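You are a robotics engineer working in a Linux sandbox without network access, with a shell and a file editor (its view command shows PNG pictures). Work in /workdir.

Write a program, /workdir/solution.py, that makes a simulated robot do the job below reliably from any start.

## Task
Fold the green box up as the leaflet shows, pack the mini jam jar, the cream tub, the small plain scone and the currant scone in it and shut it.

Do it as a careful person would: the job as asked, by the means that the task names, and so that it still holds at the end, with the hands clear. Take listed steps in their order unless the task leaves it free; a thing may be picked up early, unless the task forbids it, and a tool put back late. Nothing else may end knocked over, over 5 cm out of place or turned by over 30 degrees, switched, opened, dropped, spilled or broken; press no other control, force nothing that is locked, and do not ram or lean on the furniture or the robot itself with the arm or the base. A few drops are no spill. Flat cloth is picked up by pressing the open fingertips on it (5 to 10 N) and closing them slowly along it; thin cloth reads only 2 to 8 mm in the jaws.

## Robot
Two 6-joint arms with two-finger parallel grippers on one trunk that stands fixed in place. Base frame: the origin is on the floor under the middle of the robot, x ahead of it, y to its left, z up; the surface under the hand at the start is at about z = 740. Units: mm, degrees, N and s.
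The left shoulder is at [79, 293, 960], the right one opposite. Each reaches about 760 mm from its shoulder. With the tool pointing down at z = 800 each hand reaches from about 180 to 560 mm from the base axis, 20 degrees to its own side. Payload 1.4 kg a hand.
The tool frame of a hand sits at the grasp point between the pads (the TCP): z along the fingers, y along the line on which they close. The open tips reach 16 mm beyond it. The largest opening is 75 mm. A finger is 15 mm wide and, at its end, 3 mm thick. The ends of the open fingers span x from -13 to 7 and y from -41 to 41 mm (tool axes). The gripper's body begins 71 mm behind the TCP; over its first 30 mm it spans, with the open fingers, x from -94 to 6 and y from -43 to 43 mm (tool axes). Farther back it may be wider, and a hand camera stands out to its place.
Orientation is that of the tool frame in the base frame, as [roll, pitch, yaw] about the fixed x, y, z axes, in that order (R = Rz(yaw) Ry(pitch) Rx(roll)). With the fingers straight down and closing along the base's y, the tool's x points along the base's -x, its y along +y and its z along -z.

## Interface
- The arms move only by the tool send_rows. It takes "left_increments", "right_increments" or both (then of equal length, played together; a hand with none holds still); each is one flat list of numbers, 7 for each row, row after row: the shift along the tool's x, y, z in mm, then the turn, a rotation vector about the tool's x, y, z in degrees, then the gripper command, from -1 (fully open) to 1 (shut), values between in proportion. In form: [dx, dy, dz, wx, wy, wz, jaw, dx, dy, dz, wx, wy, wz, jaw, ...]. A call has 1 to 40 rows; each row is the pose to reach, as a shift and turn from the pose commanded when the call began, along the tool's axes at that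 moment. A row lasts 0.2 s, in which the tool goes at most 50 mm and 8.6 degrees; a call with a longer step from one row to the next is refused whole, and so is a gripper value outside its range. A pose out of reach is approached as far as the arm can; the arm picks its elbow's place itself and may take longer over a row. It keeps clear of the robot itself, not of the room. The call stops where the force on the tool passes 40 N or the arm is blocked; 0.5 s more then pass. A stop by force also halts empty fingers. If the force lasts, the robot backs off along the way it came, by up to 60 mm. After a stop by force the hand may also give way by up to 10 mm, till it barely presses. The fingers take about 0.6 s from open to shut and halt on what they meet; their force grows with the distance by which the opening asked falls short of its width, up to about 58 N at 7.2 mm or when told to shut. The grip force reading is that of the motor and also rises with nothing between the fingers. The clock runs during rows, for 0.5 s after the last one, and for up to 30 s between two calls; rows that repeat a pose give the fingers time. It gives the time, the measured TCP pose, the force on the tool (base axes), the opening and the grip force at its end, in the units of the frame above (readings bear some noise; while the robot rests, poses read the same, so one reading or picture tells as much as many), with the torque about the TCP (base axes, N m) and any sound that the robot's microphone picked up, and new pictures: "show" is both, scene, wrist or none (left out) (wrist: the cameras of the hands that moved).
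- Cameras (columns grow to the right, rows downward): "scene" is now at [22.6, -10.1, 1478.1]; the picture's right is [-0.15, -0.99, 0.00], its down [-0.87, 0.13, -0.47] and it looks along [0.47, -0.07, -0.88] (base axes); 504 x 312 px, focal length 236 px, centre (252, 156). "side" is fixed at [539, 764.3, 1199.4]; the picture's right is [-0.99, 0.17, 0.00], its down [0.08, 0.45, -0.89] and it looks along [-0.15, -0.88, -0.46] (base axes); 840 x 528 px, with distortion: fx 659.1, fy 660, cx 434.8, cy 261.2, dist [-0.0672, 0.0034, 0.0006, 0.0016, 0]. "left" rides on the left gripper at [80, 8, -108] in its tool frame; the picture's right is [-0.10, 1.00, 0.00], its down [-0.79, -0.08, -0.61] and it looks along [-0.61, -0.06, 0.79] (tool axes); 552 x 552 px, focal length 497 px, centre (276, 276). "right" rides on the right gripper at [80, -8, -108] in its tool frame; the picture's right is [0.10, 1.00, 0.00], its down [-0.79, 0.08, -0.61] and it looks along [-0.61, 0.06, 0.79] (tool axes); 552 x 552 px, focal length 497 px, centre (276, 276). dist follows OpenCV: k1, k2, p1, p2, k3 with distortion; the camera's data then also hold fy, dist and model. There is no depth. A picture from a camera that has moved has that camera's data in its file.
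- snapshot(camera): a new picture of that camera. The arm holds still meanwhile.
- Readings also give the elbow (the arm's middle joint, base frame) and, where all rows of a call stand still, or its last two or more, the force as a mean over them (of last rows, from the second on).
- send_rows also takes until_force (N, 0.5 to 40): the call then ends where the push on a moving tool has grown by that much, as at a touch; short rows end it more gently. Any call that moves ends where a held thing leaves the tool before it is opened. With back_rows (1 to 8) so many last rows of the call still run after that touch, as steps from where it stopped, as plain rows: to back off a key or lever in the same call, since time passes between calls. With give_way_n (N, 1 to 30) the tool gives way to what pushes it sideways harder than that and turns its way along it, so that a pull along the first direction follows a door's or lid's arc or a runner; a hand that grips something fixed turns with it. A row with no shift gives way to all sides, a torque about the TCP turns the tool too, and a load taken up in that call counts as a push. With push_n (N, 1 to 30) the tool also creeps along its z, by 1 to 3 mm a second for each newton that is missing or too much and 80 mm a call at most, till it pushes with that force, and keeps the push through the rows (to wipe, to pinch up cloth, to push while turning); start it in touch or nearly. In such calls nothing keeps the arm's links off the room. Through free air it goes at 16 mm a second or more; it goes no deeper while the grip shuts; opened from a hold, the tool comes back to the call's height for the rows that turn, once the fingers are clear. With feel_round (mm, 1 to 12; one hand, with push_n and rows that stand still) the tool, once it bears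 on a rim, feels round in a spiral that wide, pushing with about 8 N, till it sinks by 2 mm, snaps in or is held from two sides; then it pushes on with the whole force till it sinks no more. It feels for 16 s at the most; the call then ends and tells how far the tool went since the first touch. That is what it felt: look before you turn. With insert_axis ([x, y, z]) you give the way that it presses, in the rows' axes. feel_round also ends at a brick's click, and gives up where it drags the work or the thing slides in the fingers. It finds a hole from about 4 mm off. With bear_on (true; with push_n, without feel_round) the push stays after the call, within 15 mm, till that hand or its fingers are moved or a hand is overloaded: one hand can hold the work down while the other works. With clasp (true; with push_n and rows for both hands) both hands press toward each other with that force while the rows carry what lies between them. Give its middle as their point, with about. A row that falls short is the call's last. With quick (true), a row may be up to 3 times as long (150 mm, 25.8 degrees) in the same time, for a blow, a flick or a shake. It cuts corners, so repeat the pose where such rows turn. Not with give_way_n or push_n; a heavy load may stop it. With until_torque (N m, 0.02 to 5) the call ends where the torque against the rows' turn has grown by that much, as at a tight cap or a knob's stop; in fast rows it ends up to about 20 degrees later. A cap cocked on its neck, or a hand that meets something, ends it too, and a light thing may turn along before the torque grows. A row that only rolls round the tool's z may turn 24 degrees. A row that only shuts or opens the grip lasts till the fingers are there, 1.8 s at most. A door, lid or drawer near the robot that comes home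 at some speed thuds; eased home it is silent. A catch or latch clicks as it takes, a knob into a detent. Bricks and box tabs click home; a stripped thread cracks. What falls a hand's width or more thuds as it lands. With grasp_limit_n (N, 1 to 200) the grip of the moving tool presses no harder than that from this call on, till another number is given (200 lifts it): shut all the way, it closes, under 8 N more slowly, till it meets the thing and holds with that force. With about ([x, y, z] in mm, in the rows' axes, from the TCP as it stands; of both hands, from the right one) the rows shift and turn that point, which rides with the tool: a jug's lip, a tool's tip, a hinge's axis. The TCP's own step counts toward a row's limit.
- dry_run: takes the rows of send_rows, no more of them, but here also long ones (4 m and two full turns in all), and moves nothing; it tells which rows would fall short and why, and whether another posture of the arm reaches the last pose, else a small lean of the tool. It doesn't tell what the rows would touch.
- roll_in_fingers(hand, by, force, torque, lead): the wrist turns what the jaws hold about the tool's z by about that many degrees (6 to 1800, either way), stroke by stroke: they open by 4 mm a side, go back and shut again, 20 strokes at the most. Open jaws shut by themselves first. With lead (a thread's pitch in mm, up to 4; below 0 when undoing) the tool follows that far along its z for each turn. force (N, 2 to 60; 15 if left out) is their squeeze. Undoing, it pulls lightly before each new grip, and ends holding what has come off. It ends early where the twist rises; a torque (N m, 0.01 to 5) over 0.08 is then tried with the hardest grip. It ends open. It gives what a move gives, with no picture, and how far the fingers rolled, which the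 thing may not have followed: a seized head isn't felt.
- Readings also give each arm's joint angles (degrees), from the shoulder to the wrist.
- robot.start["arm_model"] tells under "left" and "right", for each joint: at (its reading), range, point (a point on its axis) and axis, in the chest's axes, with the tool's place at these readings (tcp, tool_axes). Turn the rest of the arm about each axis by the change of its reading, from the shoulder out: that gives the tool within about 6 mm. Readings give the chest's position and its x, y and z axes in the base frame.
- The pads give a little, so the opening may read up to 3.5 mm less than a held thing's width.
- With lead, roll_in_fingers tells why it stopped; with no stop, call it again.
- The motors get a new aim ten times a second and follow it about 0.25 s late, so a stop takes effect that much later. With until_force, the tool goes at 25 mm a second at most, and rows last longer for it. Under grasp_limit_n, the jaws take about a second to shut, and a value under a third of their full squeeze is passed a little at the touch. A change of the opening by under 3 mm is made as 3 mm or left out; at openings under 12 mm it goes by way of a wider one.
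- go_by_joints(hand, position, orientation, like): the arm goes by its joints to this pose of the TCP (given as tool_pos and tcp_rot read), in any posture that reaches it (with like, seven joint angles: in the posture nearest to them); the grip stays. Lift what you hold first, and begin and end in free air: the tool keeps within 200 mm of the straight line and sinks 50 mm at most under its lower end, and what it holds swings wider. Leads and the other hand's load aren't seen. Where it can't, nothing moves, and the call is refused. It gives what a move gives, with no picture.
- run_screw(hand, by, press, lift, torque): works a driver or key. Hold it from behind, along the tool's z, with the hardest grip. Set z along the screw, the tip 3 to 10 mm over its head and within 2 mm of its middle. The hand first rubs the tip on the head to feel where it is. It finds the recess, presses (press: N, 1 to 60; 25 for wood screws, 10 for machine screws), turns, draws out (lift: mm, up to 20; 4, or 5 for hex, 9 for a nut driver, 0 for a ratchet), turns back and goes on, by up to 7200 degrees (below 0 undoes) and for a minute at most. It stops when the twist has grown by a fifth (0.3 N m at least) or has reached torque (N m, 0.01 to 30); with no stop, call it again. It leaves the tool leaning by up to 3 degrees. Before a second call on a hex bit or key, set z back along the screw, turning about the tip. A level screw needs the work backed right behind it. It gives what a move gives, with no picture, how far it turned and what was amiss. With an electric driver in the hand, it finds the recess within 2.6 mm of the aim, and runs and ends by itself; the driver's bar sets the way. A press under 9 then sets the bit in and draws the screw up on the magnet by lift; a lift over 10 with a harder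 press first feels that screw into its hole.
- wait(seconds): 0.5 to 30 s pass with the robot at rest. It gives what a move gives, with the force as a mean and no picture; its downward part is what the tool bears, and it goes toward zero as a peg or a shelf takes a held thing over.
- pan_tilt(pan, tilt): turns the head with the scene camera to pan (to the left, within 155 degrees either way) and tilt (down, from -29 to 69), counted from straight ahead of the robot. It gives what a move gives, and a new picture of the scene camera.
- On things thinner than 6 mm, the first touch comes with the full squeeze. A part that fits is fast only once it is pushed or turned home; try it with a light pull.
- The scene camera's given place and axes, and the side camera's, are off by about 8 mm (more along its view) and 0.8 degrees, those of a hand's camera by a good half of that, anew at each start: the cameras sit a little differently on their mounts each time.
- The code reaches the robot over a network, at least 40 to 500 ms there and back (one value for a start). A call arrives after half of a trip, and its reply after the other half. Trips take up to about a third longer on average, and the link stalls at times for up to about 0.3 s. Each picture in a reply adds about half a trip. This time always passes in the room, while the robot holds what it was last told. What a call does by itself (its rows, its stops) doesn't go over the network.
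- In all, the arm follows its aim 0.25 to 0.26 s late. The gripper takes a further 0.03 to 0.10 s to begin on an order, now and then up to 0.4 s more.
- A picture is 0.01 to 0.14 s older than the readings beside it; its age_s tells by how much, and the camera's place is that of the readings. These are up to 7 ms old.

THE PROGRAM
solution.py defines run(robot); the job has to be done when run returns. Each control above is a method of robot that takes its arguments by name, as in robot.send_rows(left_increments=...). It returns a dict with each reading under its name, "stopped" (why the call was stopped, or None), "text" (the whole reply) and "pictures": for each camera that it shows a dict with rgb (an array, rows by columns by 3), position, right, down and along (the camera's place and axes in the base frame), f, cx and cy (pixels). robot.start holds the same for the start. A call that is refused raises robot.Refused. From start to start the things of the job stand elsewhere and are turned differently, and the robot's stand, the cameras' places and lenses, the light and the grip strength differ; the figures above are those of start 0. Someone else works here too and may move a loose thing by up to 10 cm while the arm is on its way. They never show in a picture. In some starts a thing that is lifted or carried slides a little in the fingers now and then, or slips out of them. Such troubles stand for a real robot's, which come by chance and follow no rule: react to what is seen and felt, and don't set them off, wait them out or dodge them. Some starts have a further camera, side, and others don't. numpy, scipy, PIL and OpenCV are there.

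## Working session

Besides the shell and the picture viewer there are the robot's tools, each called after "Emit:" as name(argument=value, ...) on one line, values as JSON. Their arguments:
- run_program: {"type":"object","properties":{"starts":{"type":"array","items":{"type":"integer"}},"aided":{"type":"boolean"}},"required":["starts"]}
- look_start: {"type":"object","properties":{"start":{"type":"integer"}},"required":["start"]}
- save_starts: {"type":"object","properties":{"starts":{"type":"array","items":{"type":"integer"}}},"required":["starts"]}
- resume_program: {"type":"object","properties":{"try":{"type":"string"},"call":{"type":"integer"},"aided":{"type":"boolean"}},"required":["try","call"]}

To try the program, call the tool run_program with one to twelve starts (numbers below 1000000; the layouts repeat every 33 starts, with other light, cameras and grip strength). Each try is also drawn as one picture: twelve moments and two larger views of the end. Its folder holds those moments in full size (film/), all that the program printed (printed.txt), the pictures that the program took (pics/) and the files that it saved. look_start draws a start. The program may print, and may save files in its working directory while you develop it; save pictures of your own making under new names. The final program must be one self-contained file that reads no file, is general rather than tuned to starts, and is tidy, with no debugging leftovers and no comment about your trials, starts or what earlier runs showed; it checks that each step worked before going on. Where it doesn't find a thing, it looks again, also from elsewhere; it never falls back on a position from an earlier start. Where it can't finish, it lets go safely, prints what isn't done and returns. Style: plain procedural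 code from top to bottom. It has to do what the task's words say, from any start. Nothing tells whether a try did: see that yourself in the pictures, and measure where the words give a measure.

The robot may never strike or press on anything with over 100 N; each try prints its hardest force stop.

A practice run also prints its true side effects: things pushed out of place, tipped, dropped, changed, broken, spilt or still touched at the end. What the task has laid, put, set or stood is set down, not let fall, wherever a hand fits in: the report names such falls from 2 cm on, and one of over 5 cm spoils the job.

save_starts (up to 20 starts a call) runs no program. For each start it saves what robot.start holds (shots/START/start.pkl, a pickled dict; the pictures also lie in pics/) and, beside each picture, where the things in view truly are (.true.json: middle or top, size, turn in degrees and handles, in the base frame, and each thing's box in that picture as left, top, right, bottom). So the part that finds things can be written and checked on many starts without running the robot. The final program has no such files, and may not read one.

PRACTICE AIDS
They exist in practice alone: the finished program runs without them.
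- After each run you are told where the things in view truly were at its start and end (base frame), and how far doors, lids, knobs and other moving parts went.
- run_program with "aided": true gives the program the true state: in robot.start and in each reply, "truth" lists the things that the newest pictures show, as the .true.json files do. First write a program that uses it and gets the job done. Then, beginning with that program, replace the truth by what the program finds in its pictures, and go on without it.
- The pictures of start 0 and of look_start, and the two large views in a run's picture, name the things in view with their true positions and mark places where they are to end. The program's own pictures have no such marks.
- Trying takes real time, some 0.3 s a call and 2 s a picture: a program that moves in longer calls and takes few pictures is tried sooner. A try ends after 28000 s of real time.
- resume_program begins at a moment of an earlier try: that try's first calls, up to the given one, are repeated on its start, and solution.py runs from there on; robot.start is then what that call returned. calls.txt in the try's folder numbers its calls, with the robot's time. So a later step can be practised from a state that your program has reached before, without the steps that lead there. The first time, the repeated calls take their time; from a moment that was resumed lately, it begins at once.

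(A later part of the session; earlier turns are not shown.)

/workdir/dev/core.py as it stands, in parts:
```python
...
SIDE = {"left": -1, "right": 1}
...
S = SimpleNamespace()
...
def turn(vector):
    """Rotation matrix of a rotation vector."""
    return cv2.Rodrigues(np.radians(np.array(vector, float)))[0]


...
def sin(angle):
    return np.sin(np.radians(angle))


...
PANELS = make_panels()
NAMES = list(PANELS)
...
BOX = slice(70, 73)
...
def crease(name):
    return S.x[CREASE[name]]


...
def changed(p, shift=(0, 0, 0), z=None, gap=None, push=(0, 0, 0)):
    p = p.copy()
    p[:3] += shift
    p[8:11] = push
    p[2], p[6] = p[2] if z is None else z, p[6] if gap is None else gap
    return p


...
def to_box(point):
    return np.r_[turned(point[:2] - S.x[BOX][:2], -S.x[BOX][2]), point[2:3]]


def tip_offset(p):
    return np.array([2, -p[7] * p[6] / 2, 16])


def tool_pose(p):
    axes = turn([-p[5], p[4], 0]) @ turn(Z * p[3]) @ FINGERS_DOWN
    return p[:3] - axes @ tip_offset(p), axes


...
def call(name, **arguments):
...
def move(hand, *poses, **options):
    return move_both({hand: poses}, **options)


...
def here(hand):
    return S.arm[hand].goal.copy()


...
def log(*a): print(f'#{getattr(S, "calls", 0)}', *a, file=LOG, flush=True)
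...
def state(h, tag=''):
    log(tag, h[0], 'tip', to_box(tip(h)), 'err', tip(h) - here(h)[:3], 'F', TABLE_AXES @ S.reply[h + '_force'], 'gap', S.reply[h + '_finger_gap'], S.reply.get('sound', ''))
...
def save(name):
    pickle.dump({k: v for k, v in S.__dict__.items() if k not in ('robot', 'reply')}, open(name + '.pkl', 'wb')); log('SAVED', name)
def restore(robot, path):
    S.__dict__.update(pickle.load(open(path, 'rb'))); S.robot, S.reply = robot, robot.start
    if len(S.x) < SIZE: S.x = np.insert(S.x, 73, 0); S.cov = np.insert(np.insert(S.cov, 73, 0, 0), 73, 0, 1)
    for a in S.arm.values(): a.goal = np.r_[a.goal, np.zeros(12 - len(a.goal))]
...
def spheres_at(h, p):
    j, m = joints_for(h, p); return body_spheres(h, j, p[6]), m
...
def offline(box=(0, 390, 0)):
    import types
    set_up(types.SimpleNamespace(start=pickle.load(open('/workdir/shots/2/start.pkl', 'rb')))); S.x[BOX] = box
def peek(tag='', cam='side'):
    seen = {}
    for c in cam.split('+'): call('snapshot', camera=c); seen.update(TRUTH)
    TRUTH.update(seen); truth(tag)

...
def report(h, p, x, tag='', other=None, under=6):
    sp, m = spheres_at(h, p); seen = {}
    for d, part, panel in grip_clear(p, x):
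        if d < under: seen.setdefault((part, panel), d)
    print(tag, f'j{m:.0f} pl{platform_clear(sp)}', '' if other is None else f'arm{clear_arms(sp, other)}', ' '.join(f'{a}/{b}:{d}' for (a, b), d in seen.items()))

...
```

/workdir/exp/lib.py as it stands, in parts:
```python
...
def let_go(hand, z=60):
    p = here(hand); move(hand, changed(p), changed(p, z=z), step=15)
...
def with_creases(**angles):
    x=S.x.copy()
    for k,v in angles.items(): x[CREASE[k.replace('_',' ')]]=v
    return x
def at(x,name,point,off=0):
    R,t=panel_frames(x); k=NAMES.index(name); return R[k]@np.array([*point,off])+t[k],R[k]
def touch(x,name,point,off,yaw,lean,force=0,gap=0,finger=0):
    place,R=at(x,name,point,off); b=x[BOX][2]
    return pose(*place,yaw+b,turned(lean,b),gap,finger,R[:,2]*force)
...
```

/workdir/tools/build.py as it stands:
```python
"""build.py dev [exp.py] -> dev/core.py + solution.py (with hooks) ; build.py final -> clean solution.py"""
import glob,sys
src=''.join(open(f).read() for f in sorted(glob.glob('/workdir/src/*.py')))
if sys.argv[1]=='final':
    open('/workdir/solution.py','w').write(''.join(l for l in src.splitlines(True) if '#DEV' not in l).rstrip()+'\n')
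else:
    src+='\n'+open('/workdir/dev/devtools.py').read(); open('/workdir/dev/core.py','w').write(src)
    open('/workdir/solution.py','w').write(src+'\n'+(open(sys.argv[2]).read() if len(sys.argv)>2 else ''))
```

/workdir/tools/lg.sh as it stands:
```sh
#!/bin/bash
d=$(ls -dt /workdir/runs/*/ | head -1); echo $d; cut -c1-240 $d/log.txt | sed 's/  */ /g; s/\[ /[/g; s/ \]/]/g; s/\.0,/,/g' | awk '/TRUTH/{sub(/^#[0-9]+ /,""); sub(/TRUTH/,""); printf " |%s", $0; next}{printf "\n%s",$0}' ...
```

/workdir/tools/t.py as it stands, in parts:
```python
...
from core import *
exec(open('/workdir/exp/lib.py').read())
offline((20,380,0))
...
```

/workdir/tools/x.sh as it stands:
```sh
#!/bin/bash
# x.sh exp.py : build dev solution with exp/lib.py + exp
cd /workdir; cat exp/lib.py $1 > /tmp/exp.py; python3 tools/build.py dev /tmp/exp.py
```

View /workdir/view/m.png

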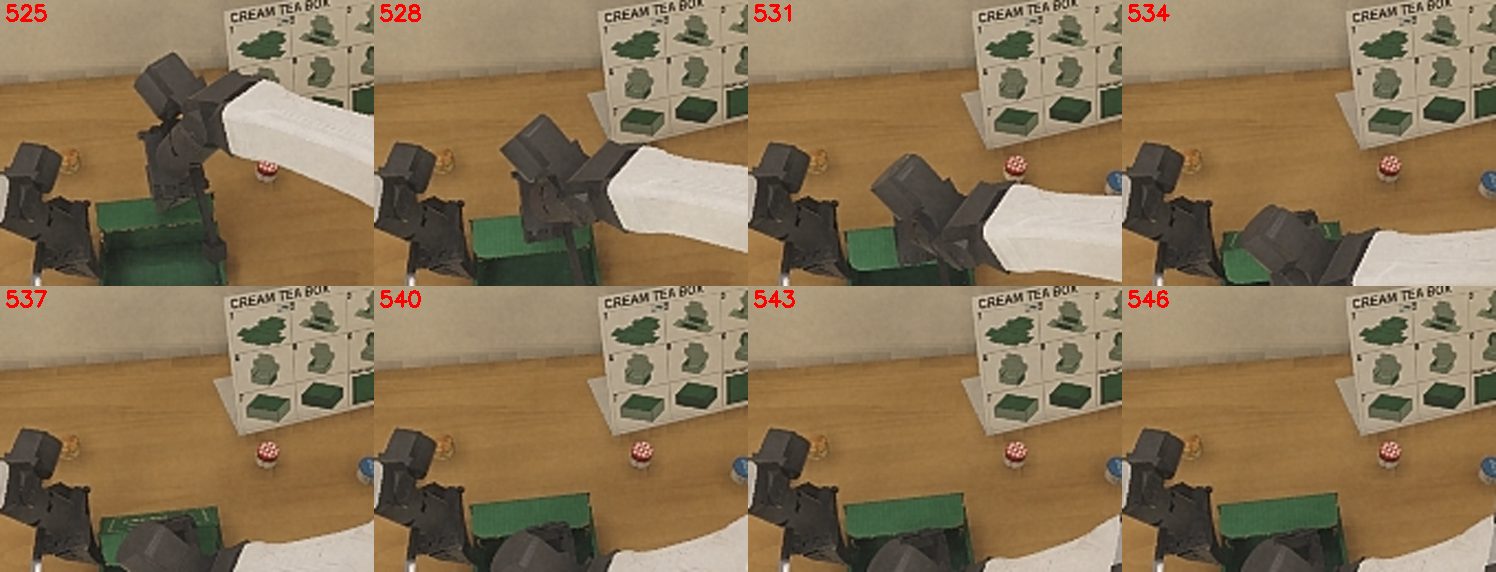

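```bash
cd /workdir
cat >> exp/lib.py <<'E'
def cage_pose(h,lid,t,k=1,t0=60,d=34,slack=0,off=-1.5):
    s=SIDE[h]; x=with_creases(lid=lid,tuck=t)
    p=touch(x,'tuck',(0,247.5+d),off,s*90,(s*np.interp(lid,(0,50),(25,12)),-np.interp(lid,(0,66),(2,30))),0,0,-s)
    place,R=at(x,'lid',(0,200),-1.5); across=-s*tool_pose(p)[1][:,1]
    p[6]=np.clip((place-p[:3])@R[:,2]/(across@R[:,2])+slack,0,75)
    axis=turn(Z*x[BOX][2])@X; J=np.array([np.cross(axis,p[:3]-at(x,n,(0,y))[0]) for n,y in (('lid',127.3),('tuck',247.5))])
    return changed(p,push=np.linalg.pinv(J)@(k*np.array([56+.8*lid-45*sin(lid),1.9*min(20+t-t0,28+.4*t)])))
def refer(h,finger):
    p=here(h); q=p.copy(); q[7]=finger; q[:3]+=tool_pose(p)[1]@(tip_offset(q)-tip_offset(p)); S.arm[h].goal=q
def shut_pose(h,lid,r,gap,F=0,off=-1.5):
    s=SIDE[h]; return touch(with_creases(lid=lid),'lid',(0,127.3+r),off,s*90,(s*12,-30),F,gap,s)
E
cat > exp/e8.py <<'E'
def run(robot):
    restore(robot,'/workdir/runs/064_start2/l.pkl'); h='right'; g='left'
    l0,t0=crease('lid'),crease('tuck'); P=lambda l,t,k=1,**kw: cage_pose(h,l,t,k,t0,**kw)
    top=changed(P(l0,t0,0,off=-30),gap=55)
    move(h,changed(here(h),(20,-20,10)),top,changed(P(l0,t0,0),gap=55),step=15); state(h,'face'); peek('','side+scene')
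    for l,t,k,slack in ((l0+6,78,1,12),(20,92,1,8),(30,105,1,4),(42,112,1.15,1),(55,113,1.2,0),(63,112,1.2,0),(69,110,1.15,0)):
        move(h,P(l,t,k,slack=slack),step=8); state(h,(l,t)); peek('','side+scene')
    save('m'); refer(h,1); r=np.linalg.norm(here(h)[:3]-at(S.x,'lid',(0,127.3))[0]); log('r',r)
    for l,gap,F in ((73,52,1.5),(80,75,2),(90,75,3),(90,75,8)):
        move(h,shut_pose(h,l,r,gap,F),step=5); state(h,l); peek('','side+scene')
    move(h,shut_pose(h,90,r,75),changed(shut_pose(h,90,r,75),(40,-20,100)),step=20); let_go(g,150); peek('free','side+scene'); call('wait',seconds=5); peek('free','side+scene'); save('n')
E
tools/x.sh exp/e8.py; python3 dev/fake.py; cd dev; python3 - <<'E'
from core import *
exec(open('/workdir/exp/lib.py').read())
import types,pickle
restore(types.SimpleNamespace(start=pickle.load(open('/workdir/shots/2/start.pkl','rb'))),'/workdir/runs/064_start2/l.pkl')
o=spheres_at('left',here('left'))[0]
for l,t,sl in ((0,57,14),(6,78,12),(20,92,8),(30,105,4),(42,112,1),(55,113,0),(63,112,0),(69,110,0)):
    p=cage_pose('right',l,t,1,57,slack=sl); report('right',p,with_creases(lid=l,tuck=t),f'{l} {t} {to_box(p[:3])} gap {p[6]:.0f} F {p[8:11]}',o)
for l,g in ((73,52),(80,75),(90,75)):
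    p=shut_pose('right',l,85,g); report('right',p,with_creases(lid=l,tuck=180-l),f'{l}',o)
E
```

```text
0 57 [  0.   37.4 207.7] gap 43 F [-0.  -0.2 -1.3] j15 pl232 arm89 tip/Tu:-2
6 78 [  0.   18.6 192.7] gap 46 F [ 0.   0.4 -2.4] j25 pl240 arm81 tip/Tu:-2
20 92 [ -0.   -8.8 170.2] gap 44 F [ 0.   1.4 -2.8] j37 pl202 arm75 tip/Tu:-2
30 105 [  0.  -21.1 149.9] gap 40 F [ 0.   2.3 -3. ] j44 pl180 arm77 tip/Tu:-1 tip/Li:3
42 112 [ -0.  -33.  128.4] gap 37 F [ 0.1  3.2 -2.6] j51 pl155 arm62 tip/Tu:-1 tip/Li:1
55 113 [  0.  -43.7 105.2] gap 38 F [ 0.1  3.7 -1.9] j60 pl130 arm45 tip/Li:0 tip/Tu:0
63 112 [ -0.  -48.5  90.1] gap 40 F [ 0.1  3.9 -1.4] j65 pl116 arm40 tip/Li:-1 tip/Tu:0
69 110 [  0.  -51.5  78.4] gap 43 F [ 0.1  4.  -1. ] j63 pl109 arm37 tip/Tu:0 tip/Li:1
73 j62 pl99 arm36 tip/Li:0 tip/Fr:4
80 j59 pl75 arm35 tip/Li:0
90 j58 pl73 arm35 tip/Li:0Traceback (most recent call last):
  File "/workdir/dev/fake.py", line 22, in <module>
    g['run'](types.SimpleNamespace(start=st)); print('fake ok',S.calls)
    ~~~~~~~~^^^^^^^^^^^^^^^^^^^^^^^^^^^^^^^^^
  File "/workdir/solution.py", line 994, in run
    move(h,changed(here(h),(20,-20,10)),top,changed(P(l0,t0,0),gap=55),step=15); state(h,'face'); peek('','side+scene')
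    ~~~~^^^^^^^^^^^^^^^^^^^^^^^^^^^^^^^^^^^^^^^^^^^^^^^^^^^^^^^^^^^^^^^^^^^^^^^
  File "/workdir/solution.py", line 409, in move
    return move_both({hand: poses}, **options)
  File "/workdir/solution.py", line 386, in move_both
    plans = {hand: plan_rows(hand, poses, step, spin) for hand, poses in paths.items()}
                   ~~~~~~~~~^^^^^^^^^^^^^^^^^^^^^^^^^
  File "/workdir/solution.py", line 372, in plan_rows
    raise Failed(f"the {hand} hand does not reach {p[:3].round()}")
<run_path>.Failed: the right hand does not reach [ -7. 430. 230.]
```

```bash
cd /workdir; sed -i 's/(s\*np.interp(lid,(0,50),(25,12)),-np.interp(lid,(0,66),(2,30)))/(s*np.interp(lid,(0,50),(32,12)),-np.interp(lid,(0,66),(8,30)))/' exp/lib.py; sed -i 's/changed(here(h),(20,-20,10)),top/changed(here(h),(20,-20,0)),top/; s/off=-30/off=-22/' exp/e8.py; tools/x.sh exp/e8.py; python3 dev/fake.py
```

```text
fake ok 490
```

Emit:
resume_program(try="064_start2", call=447, aided=true)

```text
start 2: the program ran to its end; ended at 749 s after 43 calls; force stops 0; side effects: none; picture: runs/065_start2/film.png
truly, at the start (base frame, mm): green box middle [388.0, -44.0, 742.0], turned -90.0 degrees; mini jam jar middle [568.0, -282.0, 761.0], turned -25.0 degrees; green box inside top [392.0, -44.0, 743.0], turned -90.0 degrees; cream tub middle [515.0, -431.0, 757.0], turned -10.0 degrees; small plain scone middle [658.0, 192.0, 758.0], turned 87.0 degrees; currant scone middle [363.0, 282.0, 758.0], turned 44.0 degrees; green box right front ear middle [295.0, -171.0, 742.0], turned to -0.0 degrees (shut 90.0, open 0.0); green box left front ear middle [295.0, 84.0, 742.0], turned to -0.0 degrees (shut 90.0, open 0.0); green box right outer wall middle [389.0, -180.0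, 742.0], turned to 0.0 degrees (shut 90.0, open 0.0); green box right wall top middle [389.0, -216.0, 742.0], turned to -0.0 degrees (shut 90.0, open 0.0); green box right inner wall middle [389.0, -252.0, 742.0], turned to -0.0 degrees (shut 90.0, open 0.0); green box front wall middle [294.0, -44.0, 742.0], turned to -0.0 degrees (shut 90.0, open 0.0); green box left outer wall middle [388.0, 93.0, 742.0], turned to 0.0 degrees (shut 90.0, open 0.0); green box right back ear middle [482.0, -171.0, 742.0], turned to -0.0 degrees (shut 90.0, open 0.0); green box left wall top middle [388.0, 129.0, 742.0], turned to -0.0 degrees (shut 90.0, open 0.0); green box left inner wall middle [388.0, 165.0, 742.0], turned to -0.0 degrees (shut 90.0, open 0.0)
truly, at the end (base frame, mm): green box middle [383.0, 8.0, 741.0], turned -91.0 degrees; mini jam jar middle [579.0, -227.0, 761.0], turned -31.0 degrees; green box inside top [387.0, 8.0, 743.0], turned -91.0 degrees; cream tub middle [515.0, -431.0, 757.0], turned -10.0 degrees; small plain scone middle [658.0, 192.0, 758.0], turned 87.0 degrees; currant scone middle [554.0, 257.0, 758.0], turned 42.0 degrees; green box left lid wing middle [423.0, 96.0, 869.0], turned to 97.9 degrees (shut 90.0, open 0.0); green box left wall top middle [384.0, 108.0, 808.0], turned to 80.7 degrees (shut 90.0, open 0.0); green box tuck flap middle [424.0, 7.0, 944.0], turned to 56.9 degrees (shut 90.0, open 0.0); green box left inner wall middle [383.0, 104.0, 776.0], turned to 98.6 degrees (shut 90.0, open 0.0); green box left outer wall middle [384.0, 111.0, 775.0], turned to 89.7 degrees (shut 90.0, open 0.0); green box front wall middle [321.0, 8.0, 774.0], turned to 89.7 degrees (shut 90.0, open 0.0); green box right lid wing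 middle [422.0, -81.0, 869.0], turned to 98.7 degrees (shut 90.0, open 0.0); green box lid middle [447.0, 7.0, 867.0], turned to -1.3 degrees (shut 90.0, open 0.0); green box right wall top middle [382.0, -92.0, 808.0], turned to 80.7 degrees (shut 90.0, open 0.0); green box right front ear middle [348.0, -92.0, 773.0], turned to 89.6 degrees (shut 90.0, open 0.0)
truly, parts that move: green box right front ear turns from 90 (shut) to 0 (open) degrees: -0 at the start, -0 to 89.6 on the way, 89.6 at the end; green box left front ear turns from 90 (shut) to 0 (open) degrees: -0 at the start, -0 to 90.1 on the way, 89.7 at the end; green box right outer wall turns from 90 (shut) to 0 (open) degrees: 0 at the start, 0 to 89.6 on the way, 89.6 at the end; green box right wall top turns from 90 (shut) to 0 (open) degrees: -0 at the start, -0 to 80.7 on the way, 80.7 at the end; green box right inner wall turns from 90 (shut) to 0 (open) degrees: -0 at the start, -0 to 98.6 on the way, 98.6 at the end; green box front wall turns from 90 (shut) to 0 (open) degrees: -0 at the start, -0 to 89.8 on the way, 89.7 at the end; green box left outer wall turns from 90 (shut) to 0 (open) degrees: 0 at the start, 0 to 90.4 on the way, 89.7 at the end; green box right back ear turns from 90 (shut) to 0 (open) degrees: -0 at the start, -0 to -0 on the way, -0 at the end
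```

```bash
cd /workdir; tools/lg.sh 60 | sed -E 's/ (l|r)(BaEa|FrEa|In|Ou|To)=[0-9]+//g'
```

```text
/workdir/runs/065_start2/
#448 face r tip [2.8 37.4 211.] err [2.7 -2.7 2.9] F [-1.7 5.4 3.3] gap 54.5  | Fr=90 lWi=98 Li=-14 rWi=99 Tu=33 (-9, 382, 741, -1, 0)
#451 (np.float64(4.9), 78) r tip [2.7 16.6 190.4] err [2.6 -4.4 -3.1] F [-0.8 1.3 2.2] gap 45.4  | Fr=90 lWi=98 Li=-12 rWi=99 Tu=55 (-9, 382, 741, -1, 0)
#454 (20, 92) r tip [4.8 -6.7 163.2] err [4.9 2. -7.] F [-1.7 2.4 1.4] gap 45.4  | Fr=90 lWi=98 Li=-4 rWi=99 Tu=57 (-9, 383, 741, -1, 0)
#457 (30, 105) r tip [5.6 -14.2 145.] err [5.7 6.8 -4.9] F [-0.2 1.4 0.] gap 39.4  | Fr=90 lWi=98 Li=-1 rWi=99 Tu=57 (-9, 383, 741, -1, 0)
#460 (42, 112) r tip [3.6 -19.4 126.9] err [3.8 13.5 -1.5] F [-0.1 0.3 1.] gap 36.4  | Fr=90 lWi=98 Li=-1 rWi=99 Tu=57 (-9, 383, 741, -1, 0)
#463 (55, 113) r tip [1.5 -26.2 108.9] err [1.8 17.4 3.8] F [-1.8 1.6 0.7] gap 36.4  | Fr=90 lWi=98 Li=-1 rWi=99 Tu=57 (-9, 383, 741, -1, 0)
#466 (63, 112) r tip [1.1 -29.4 97.4] err [1.4 19.1 7.3] F [-0.2 0.7 1.1] gap 39.4  | Fr=90 lWi=98 Li=-1 rWi=99 Tu=57 (-9, 383, 741, -1, 0)
#469 (69, 110) r tip [-0.6 -32.1 88.2] err [-0.3 19.3 9.8] F [-0.7 1.4 1.4] gap 42.5  | Fr=90 lWi=98 Li=-1 rWi=99 Tu=57 (-8, 382, 741, -1, 0)
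#471 SAVED m
#471 r 83.30172278341873
#472 73 r tip [5.8 -23.3 85.7] err [5.7 -7.3 -8.8] F [4. -0.8 0.9] gap 50.4  | Fr=90 lWi=98 Li=-1 (-8, 382, 741, -1, 0)
#475 80 r tip [5.5 -26. 74.3] err [5.3 -7.3 -10.4] F [1.4 0.9 1.4] gap 75.1  | Ba=89 Fr=90 lWi=98 (-8, 382, 741, -1, 0)
#478 90 r tip [8. -30.2 56.6] err [7.8 -9.7 -13.7] F [0.2 -0.2 0.8] gap 75.1  | Fr=90 lWi=98 Li=-1 (-8, 382, 741, -1, 0)
#481 90 r tip [13.7 -39.9 43.3] err [13.3 -19.5 -26.9] F [0.9 1. 3.] gap 75.1  | Fr=90 lWi=98 Li=-1 (-8, 382, 741, -1, 0) |free  Fr=90 lWi=98 Li=-1 rWi=99 Tu=57 (-8, 383, 741, -1, 0) |free  Fr=90 lWi=98 Li=-1 rWi=99 Tu=57 (-8, 383, 741, -1, 0)
#490 SAVED n
```

```bash
cd /workdir; python3 - <<'E'
s=open('exp/lib.py').read()
s=s.replace("p=touch(x,'tuck',(0,247.5+d),off,s*90","p=touch(x,'tuck',(s*35,247.5+d),off,s*90").replace("'lid',(0,127.3+r),off,s*90","'lid',(s*35,127.3+r),off,s*90")
open('exp/lib.py','w').write(s)
s=open('exp/e8.py').read()
s=s.replace("top=changed(P(l0,t0,0,off=-22),gap=55)","top=changed(P(l0,t0,0),z=238,gap=55)").replace("changed(here(h),(20,-20,0)),top,","changed(here(h),(30,-30,0)),changed(top,(10,-110,0)),top,").replace("at(S.x,'lid',(0,127.3))","at(S.x,'lid',(35,127.3))")
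open('exp/e8.py','w').write(s)
E
tools/x.sh exp/e8.py; python3 dev/fake.py
```

```text
fake ok 490
```

Emit:
resume_program(try="064_start2", call=447, aided=true)

```text
start 2: the program ran to its end; ended at 751 s after 43 calls; force stops 0; side effects: none; picture: runs/066_start2/film.png
truly, at the start (base frame, mm): green box middle [388.0, -44.0, 742.0], turned -90.0 degrees; mini jam jar middle [568.0, -282.0, 761.0], turned -25.0 degrees; green box inside top [392.0, -44.0, 743.0], turned -90.0 degrees; cream tub middle [515.0, -431.0, 757.0], turned -10.0 degrees; small plain scone middle [658.0, 192.0, 758.0], turned 87.0 degrees; currant scone middle [363.0, 282.0, 758.0], turned 44.0 degrees; green box right front ear middle [295.0, -171.0, 742.0], turned to -0.0 degrees (shut 90.0, open 0.0); green box left front ear middle [295.0, 84.0, 742.0], turned to -0.0 degrees (shut 90.0, open 0.0); green box right outer wall middle [389.0, -180.0, 742.0], turned to 0.0 degrees (shut 90.0, open 0.0); green box right wall top middle [389.0, -216.0, 742.0], turned to -0.0 degrees (shut 90.0, open 0.0); green box right inner wall middle [389.0, -252.0, 742.0], turned to -0.0 degrees (shut 90.0, open 0.0); green box front wall middle [294.0, -44.0, 742.0], turned to -0.0 degrees (shut 90.0, open 0.0); green box left outer wall middle [388.0, 93.0, 742.0], turned to 0.0 degrees (shut 90.0, open 0.0); green box right back ear middle [482.0, -171.0, 742.0], turned to -0.0 degrees (shut 90.0, open 0.0); green box left wall top middle [388.0, 129.0, 742.0], turned to -0.0 degrees (shut 90.0, open 0.0); green box left inner wall middle [388.0, 165.0, 742.0], turned to -0.0 degrees (shut 90.0, open 0.0)
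truly, at the end (base frame, mm): green box middle [384.0, 8.0, 741.0], turned -90.0 degrees; mini jam jar middle [579.0, -227.0, 761.0], turned -31.0 degrees; green box inside top [388.0, 8.0, 743.0], turned -90.0 degrees; cream tub middle [515.0, -431.0, 757.0], turned -10.0 degrees; small plain scone middle [658.0, 192.0, 758.0], turned 87.0 degrees; currant scone middle [554.0, 257.0, 758.0], turned 42.0 degrees; green box left wall top middle [384.0, 108.0, 808.0], turned to 80.8 degrees (shut 90.0, open 0.0); green box left lid wing middle [384.0, 97.0, 781.0], turned to 98.0 degrees (shut 90.0, open 0.0); green box left inner wall middle [384.0, 104.0, 776.0], turned to 98.5 degrees (shut 90.0, open 0.0); green box left front ear middle [349.0, 108.0, 774.0], turned to 89.9 degrees (shut 90.0, open 0.0); green box left outer wall middle [384.0, 111.0, 775.0], turned to 89.7 degrees (shut 90.0, open 0.0); green box right wall top middle [385.0, -92.0, 808.0], turned to 80.8 degrees (shut 90.0, open 0.0); green box right front ear middle [351.0, -92.0, 774.0], turned to 89.6 degrees (shut 90.0, open 0.0); green box lid middle [385.0, 8.0, 805.0], turned to 91.1 degrees (shut 90.0, open 0.0); green box front wall middle [322.0, 8.0, 774.0], turned to 89.2 degrees (shut 90.0, open 0.0); green box tuck flap middle [325.0, 8.0, 773.0], turned to 88.6 degrees (shut 90.0, open 0.0)
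truly, parts that move: green box right front ear turns from 90 (shut) to 0 (open) degrees: -0 at the start, -0 to 89.6 on the way, 89.6 at the end; green box left front ear turns from 90 (shut) to 0 (open) degrees: -0 at the start, -0 to 90 on the way, 89.9 at the end; green box right outer wall turns from 90 (shut) to 0 (open) degrees: 0 at the start, 0 to 0 on the way, 0 at the end; green box right wall top turns from 90 (shut) to 0 (open) degrees: -0 at the start, -0 to 80.8 on the way, 80.8 at the end; green box right inner wall turns from 90 (shut) to 0 (open) degrees: -0 at the start, -0 to -0 on the way, -0 at the end; green box front wall turns from 90 (shut) to 0 (open) degrees: -0 at the start, -0 to 89.8 on the way, 89.2 at the end; green box left outer wall turns from 90 (shut) to 0 (open) degrees: 0 at the start, 0 to 90.4 on the way, 89.7 at the end; green box right back ear turns from 90 (shut) to 0 (open) degrees: -0 at the start, -0 to -0 on the way, -0 at the end
```

```bash
cd /workdir; tools/lg.sh 60 | sed -E 's/ (l|r)(BaEa|FrEa|In|Ou|To)=[0-9]+//g'
```

```text
/workdir/runs/066_start2/
#448 face r tip [36. 41. 215.1] err [1. 0.9 6.9] F [-0.3 0.1 0.6] gap 55.1  | Ba=89 Fr=90 lWi=98 rWi=99 Tu=58 (-9, 382, 741, -1, 0)
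#451 (np.float64(4.9), 78) r tip [36.3 24.4 193.3] err [1.3 3.3 -0.2] F [-1. 4.3 3.6] gap 48.1  | Ba=91 Fr=90 lWi=98 Li=7 rWi=99 Tu=76 (-9, 382, 741, -1, 0)
#454 (20, 92) r tip [36.3 4.4 176.1] err [1.5 13.2 5.9] F [-2.1 3.9 5.3] gap 44.8  | Fr=90 lWi=98 Li=17 rWi=99 Tu=89 (-9, 382, 741, -1, 0)
#457 (30, 105) r tip [36.1 -7.3 161.] err [1.3 13.8 11.1] F [1.7 0.1 5.4] gap 38.7  | Fr=90 lWi=98 Li=24 rWi=99 Tu=99 (-9, 382, 741, -1, 0)
#460 (42, 112) r tip [36.9 -22.6 135.1] err [2.1 10.4 6.7] F [0.8 -1.5 5.2] gap 35.8  | Fr=90 lWi=98 Li=39 rWi=99 Tu=110 (-9, 382, 741, -1, 0)
#463 (55, 113) r tip [36.4 -30.1 114.4] err [1.6 13.6 9.3] F [0.7 -1.9 5.] gap 36.5  | Fr=90 lWi=98 Li=48 rWi=99 Tu=115 (-9, 382, 741, -1, 0)
#466 (63, 112) r tip [35.8 -34.3 100.2] err [1.1 14.2 10.2] F [1.1 -2.2 3.2] gap 40.1  | Fr=90 lWi=98 Li=56 rWi=99 Tu=110 (-9, 385, 741, 1, 0)
#469 (69, 110) r tip [35.4 -36.4 92.3] err [0.6 15.1 14.] F [0.2 -1.1 4.4] gap 43.4  | Fr=90 lWi=98 Li=59 rWi=99 Tu=109 (-9, 385, 741, 1, 0)
#471 SAVED m
#471 r 83.30172278341873
#472 73 r tip [36.2 -8.2 102.2] err [1.4 7.9 7.8] F [2.7 3.7 3.9] gap 50.9  | Fr=89 lWi=98 Li=68 rWi=99 Tu=104 (-9, 385, 741, 0, 0)
#475 80 r tip [37.4 -13.9 87.] err [2.5 4.9 2.3] F [-0.1 2.5 3.5] gap 75.1  | Fr=89 lWi=98 Li=78 rWi=99 Tu=99 (-9, 384, 741, 0, 0)
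#478 90 r tip [37.4 -19.8 68.3] err [2.4 0.7 -1.9] F [0.4 0.8 2.4] gap 75.1  | Fr=89 lWi=98 Li=91 rWi=99 Tu=89 (-9, 384, 741, 0, 0)
#481 90 r tip [37.8 -20.7 67.1] err [2.8 -0.1 -3.2] F [1.4 0.8 7.8] gap 75.1  | Fr=89 lWi=98 Li=91 rWi=99 Tu=89 (-9, 384, 741, 0, 0) |free  Fr=89 lWi=98 Li=91 rWi=99 Tu=89 (-8, 384, 741, 0, 0) |free  Fr=89 lWi=98 Li=91 rWi=99 Tu=89 (-8, 384, 741, 0, 0)
#490 SAVED n
```

```bash
cd /workdir
cat tools/top.py; python3 - <<'E'
import json,glob,pickle
import numpy as np
for k in range(33):
    T={}
    for f in glob.glob(f'/workdir/shots/{k}/pics/*.true.json'):
        d=json.load(open(f)); d=d if isinstance(d,list) else d.get('things',d)
        for t in d: T[t['name']]=t
    b=T['green box']; s=f"{k:2d} box({-b['centre'][1]:4.0f},{b['centre'][0]:4.0f},{b['yaw']+90:4.0f})"
    for n,t in sorted(T.items()):
        if not n.startswith('green box'): s+=f" {n.split()[-2][:4] if len(n.split())>1 else n[:4]}({-t['centre'][1]:.0f},{t['centre'][0]:.0f})"
    st=pickle.load(open(f'/workdir/shots/{k}/start.pkl','rb'))
    print(s, np.round(st['head pan, tilt']))
E
```

```text
import sys,pickle,numpy as np,cv2,json
sys.path.insert(0,'/workdir/dev'); from core import *
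import types
ims=[]
for s in map(int,sys.argv[1:]):
    st=pickle.load(open(f'/workdir/shots/{s}/start.pkl','rb')); p=st['pictures']['scene']; eye,view=given_camera(p)
    sh=types.SimpleNamespace(eye=eye,view=view,f=p['f'],centre=np.array([p['cx'],p['cy']]))
    xs,ys=np.meshgrid(np.arange(-600,600,4.),np.arange(950,0,-4.))
    px=project(sh,np.stack([xs,ys,0*xs],-1)).astype(np.float32)
    im=cv2.remap(np.asarray(p['rgb'])[...,::-1].copy(),px[...,0]-.5,px[...,1]-.5,cv2.INTER_LINEAR)
    for y in range(100,950,100): cv2.line(im,(0,(950-y)//4),(8,(950-y)//4),(255,255,255)); cv2.line(im,(146,(950-y)//4),(154,(950-y)//4),(255,255,255))
    cv2.putText(im,str(s),(10,15),0,.5,(0,255,255)); ims.append(im)
while len(ims)%6: ims.append(0*ims[0])
cv2.imwrite('/workdir/view/a.png',np.vstack([np.hstack(ims[i:i+6]) for i in range(0,len(ims),6)]))
 0 box( -30, 370,  12) crea(325,361) curr(-277,578) ging(-387,399) jam(272,456) plai(-258,455) [-8. 62.]
 1 box(-203, 499, 225) crea(319,520) curr(-391,651) jam(196,411) plai(-407,421) [ 1. 58.]
 2 box(  44, 388,   0) crea(431,515) curr(-282,363) jam(282,568) plai(-192,658) [-7. 50.]
 3 box(-187, 367,   5) crea(225,505) curr(-431,601) fir(-668,399) ging(-537,449) ging(-618,349) roof(-620,499) side(-651,449) jam(106,506) fir(-572,399) door(-701,349) bisc(-620,449) plai(-451,498) cand(-534,349) [12. 66.]
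 4 box( -59, 445,  11) crea(248,462) curr(-377,445) fir(-668,399) ging(-537,449) ging(-618,349) side(-651,449) jam(241,374) fir(-572,399) door(-701,349) bisc(-620,449) plai(-343,606) cand(-534,349) [-8. 66.]
 5 box(  45, 424,  -3) crea(349,608) curr(-294,633) fir(-518,449) ging(-387,499) ging(-468,399) roof(-470,549) side(-501,499) jam(234,596) fir(-422,449) door(-551,399) bisc(-470,499) plai(-287,475) cand(-384,399) [-12.  52.]
 6 box( -68, 392,  25) crea(354,402) curr(-378,547) jam(235,389) plai(-351,439) [ 2. 60.]
 7 box( -97, 416, -22) crea(214,471) curr(-331,519) jam(298,472) plai(-254,753) cand(-434,399) [12. 53.]
 8 box( -12, 389,  26) crea(333,532) curr(-262,421) fir(-568,399) ging(-437,449) ging(-518,349) jam(405,333) fir(-472,399) plai(-296,568) cand(-434,349) [-12.  64.]
 9 box( -68, 369,   3) crea(287,461) curr(-289,483) jam(440,497) plai(-155,526) [-12.  61.]
10 box(-127, 408,  33) crea(362,483) curr(-374,409) fir(-618,449) ging(-568,399) jam(279,449) fir(-522,449) door(-651,399) plai(-396,550) cand(-484,399) [-6. 69.]
11 box( 141, 327, -39) crea(336,368) curr(-293,385) jam(304,515) plai(-213,402) [-0. 57.]
12 box(  13, 367,   8) crea(371,479) curr(-213,440) jam(343,324) plai(-155,545) [-8. 62.]
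13 box(   7, 320, -18) crea(286,434) curr(-281,572) ging(-437,399) jam(205,527) plai(-321,387) cand(-434,299) [ 7. 57.]
14 box(  33, 405,   3) crea(432,544) curr(-275,344) jam(250,544) plai(-219,523) cand(-384,349) [-6. 60.]
15 box(  14, 419,  -5) crea(301,494) curr(-391,493) jam(213,561) plai(-263,524) [10. 60.]
16 box(  56, 431,   1) crea(367,597) curr(-238,596) door(-420,599) fir(-468,449) ging(-337,499) ging(-418,399) roof(-420,549) side(-451,499) jam(423,523) fir(-372,449) door(-501,399) bisc(-420,499) plai(-125,640) cand(-334,399) [-20.  64.]
17 box( -78, 363, -17) crea(291,320) curr(-293,559) jam(260,515) plai(-379,488) [-2. 60.]
18 box( -86, 407,  23) crea(253,542) curr(-429,427) jam(174,585) plai(-331,693) [13. 57.]
19 box( -12, 438,  38) crea(316,644) curr(-318,605) fir(-618,499) ging(-487,549) ging(-568,449) roof(-570,599) side(-601,549) jam(181,612) fir(-522,499) door(-651,449) bisc(-570,549) plai(-350,704) cand(-484,449) [ 5. 64.]
20 box(-128, 299,   1) crea(123,485) curr(-414,481) door(-570,499) fir(-618,349) ging(-487,399) ging(-568,299) roof(-570,449) side(-601,399) jam(304,521) fir(-522,349) door(-651,299) bisc(-570,399) plai(-321,552) cand(-484,299) [ 2. 55.]
21 box(  98, 354,  24) crea(531,484) curr(-230,364) jam(387,296) plai(-112,545) [-3. 54.]
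22 box( -99, 401, -32) crea(247,392) curr(-426,661) fir(-618,449) ging(-568,399) side(-601,499) jam(284,558) fir(-522,449) door(-651,399) plai(-359,406) cand(-484,399) [11. 57.]
23 box(-213, 444,  31) crea(154,433) curr(-425,627) jam(182,505) plai(-322,620) cand(-534,399) [-0. 60.]
24 box(   3, 396,   7) crea(316,476) curr(-287,527) fir(-518,399) ging(-387,449) ging(-468,349) roof(-470,499) side(-501,449) jam(450,533) fir(-422,399) door(-551,349) bisc(-470,449) plai(-181,584) cand(-384,349) [-4. 58.]
25 box( -30, 390,   1) crea(263,518) curr(-327,330) ging(-437,449) jam(294,422) plai(-225,592) cand(-434,349) [ 1. 59.]
26 box( -42, 457,  -6) crea(299,424) curr(-279,299) jam(259,290) plai(-259,603) [-9. 62.]
27 box( -23, 416,   9) crea(281,491) curr(-260,683) fir(-618,449) ging(-487,499) ging(-568,399) roof(-570,549) side(-601,499) jam(191,575) fir(-522,449) door(-651,399) bisc(-570,499) plai(-355,697) cand(-484,399) [10. 60.]
28 box( -16, 444, -10) crea(338,473) curr(-267,647) jam(327,551) plai(-325,501) [ 9. 54.]
29 box(-192, 471,  43) crea(-62,219) curr(-449,447) ging(-537,399) jam(271,352) fir(-572,349) plai(-431,273) cand(-534,299) [ 8. 64.]
30 box( -76, 410, -33) crea(213,630) curr(-355,569) jam(274,512) plai(-181,700) [ 8. 57.]
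31 box( -54, 346,  30) crea(400,445) curr(-332,382) jam(256,538) plai(-214,571) [-4. 62.]
32 box(   2, 301,  38) crea(240,502) curr(-301,373) jam(241,311) plai(-366,474) [ 2. 65.]
```

```bash
cd /workdir; python3 - <<'E'
s=open('tools/top.py').read()
s=s.replace("    cv2.putText(im,str(s)","    for n in NAMES: cv2.polylines(im,[np.int32([((x+600)/4,(950-405-y)/4) for x,y in PANELS[n][3]])],True,(255,0,255),1) if n in ('tuck','lid','front') or 'inner' in n else 0\n    cv2.putText(im,str(s)")
open('tools/top.py','w').write(s)
E
python3 tools/top.py $(seq 0 32)
```

```text
(no output)
```

View /workdir/view/a.png

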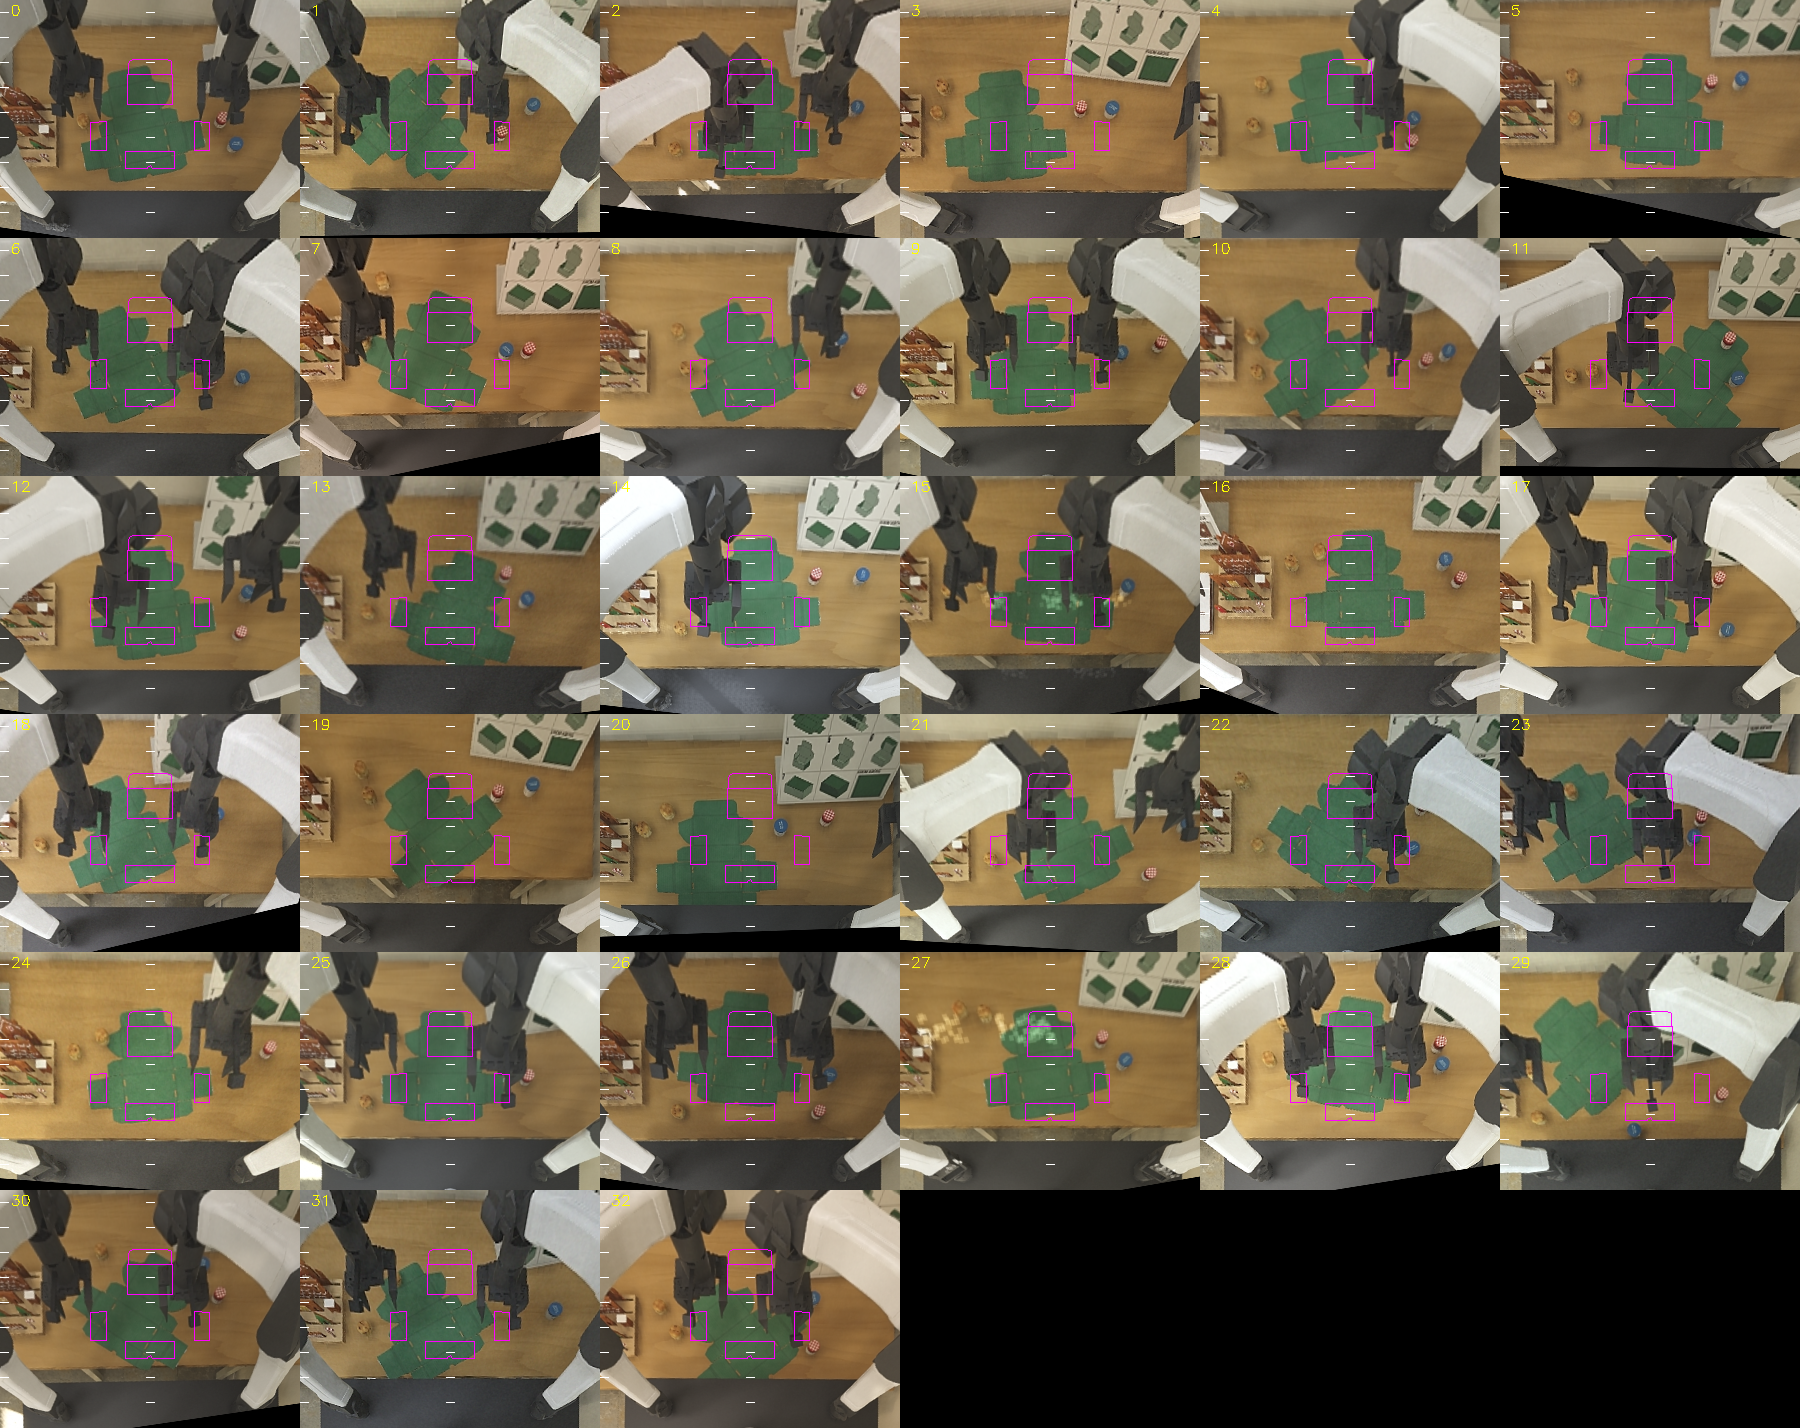

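```bash
cd /workdir
python3 - <<'E'
import json,glob,pickle,cv2
import numpy as np
ims=[]
for k in range(35):
    f=glob.glob(f'/workdir/shots/{k}/pics/*scene.true.json')
    if not f: continue
    d=json.load(open(f[0])); d=d if isinstance(d,list) else d.get('things',d)
    im=cv2.imread(f[0].replace('.true.json','.png')); im=cv2.copyMakeBorder(im,30,30,30,30,0)
    for t in d:
        if 'scone' in t['name']:
            b=[v for kk,v in t.items() if 'box' in kk][0]; 
            if k==0: print(t)
            cx,cy=int((b[0]+b[2])/2)+30,int((b[1]+b[3])/2)+30
            c=cv2.resize(im[cy-18:cy+18,cx-18:cx+18],None,fx=4,fy=4,interpolation=cv2.INTER_CUBIC); cv2.putText(c,str(k),(2,12),0,.45,(255,255,255)); ims.append(c)
while len(ims)%11: ims.append(ims[0]*0)
cv2.imwrite('view/a.png',np.vstack([np.hstack(ims[i:i+11]) for i in range(0,len(ims),11)]))
E
```

```text
{'name': 'small plain scone', 'centre': [455.0, 258.0, 758.0], 'size': [49.0, 49.0, 36.0], 'yaw': 121.0, 'tilt': 0, 'foot_top_z': [740.0, 776.0], 'box': [149, 147, 166, 163]}
{'name': 'currant scone', 'centre': [578.0, 277.0, 758.0], 'size': [49.0, 49.0, 36.0], 'yaw': 146.0, 'tilt': 0, 'foot_top_z': [740.0, 776.0], 'box': [148, 128, 161, 134]}Traceback (most recent call last):
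  File "<stdin>", line 11, in <module>
IndexError: list index out of range
```

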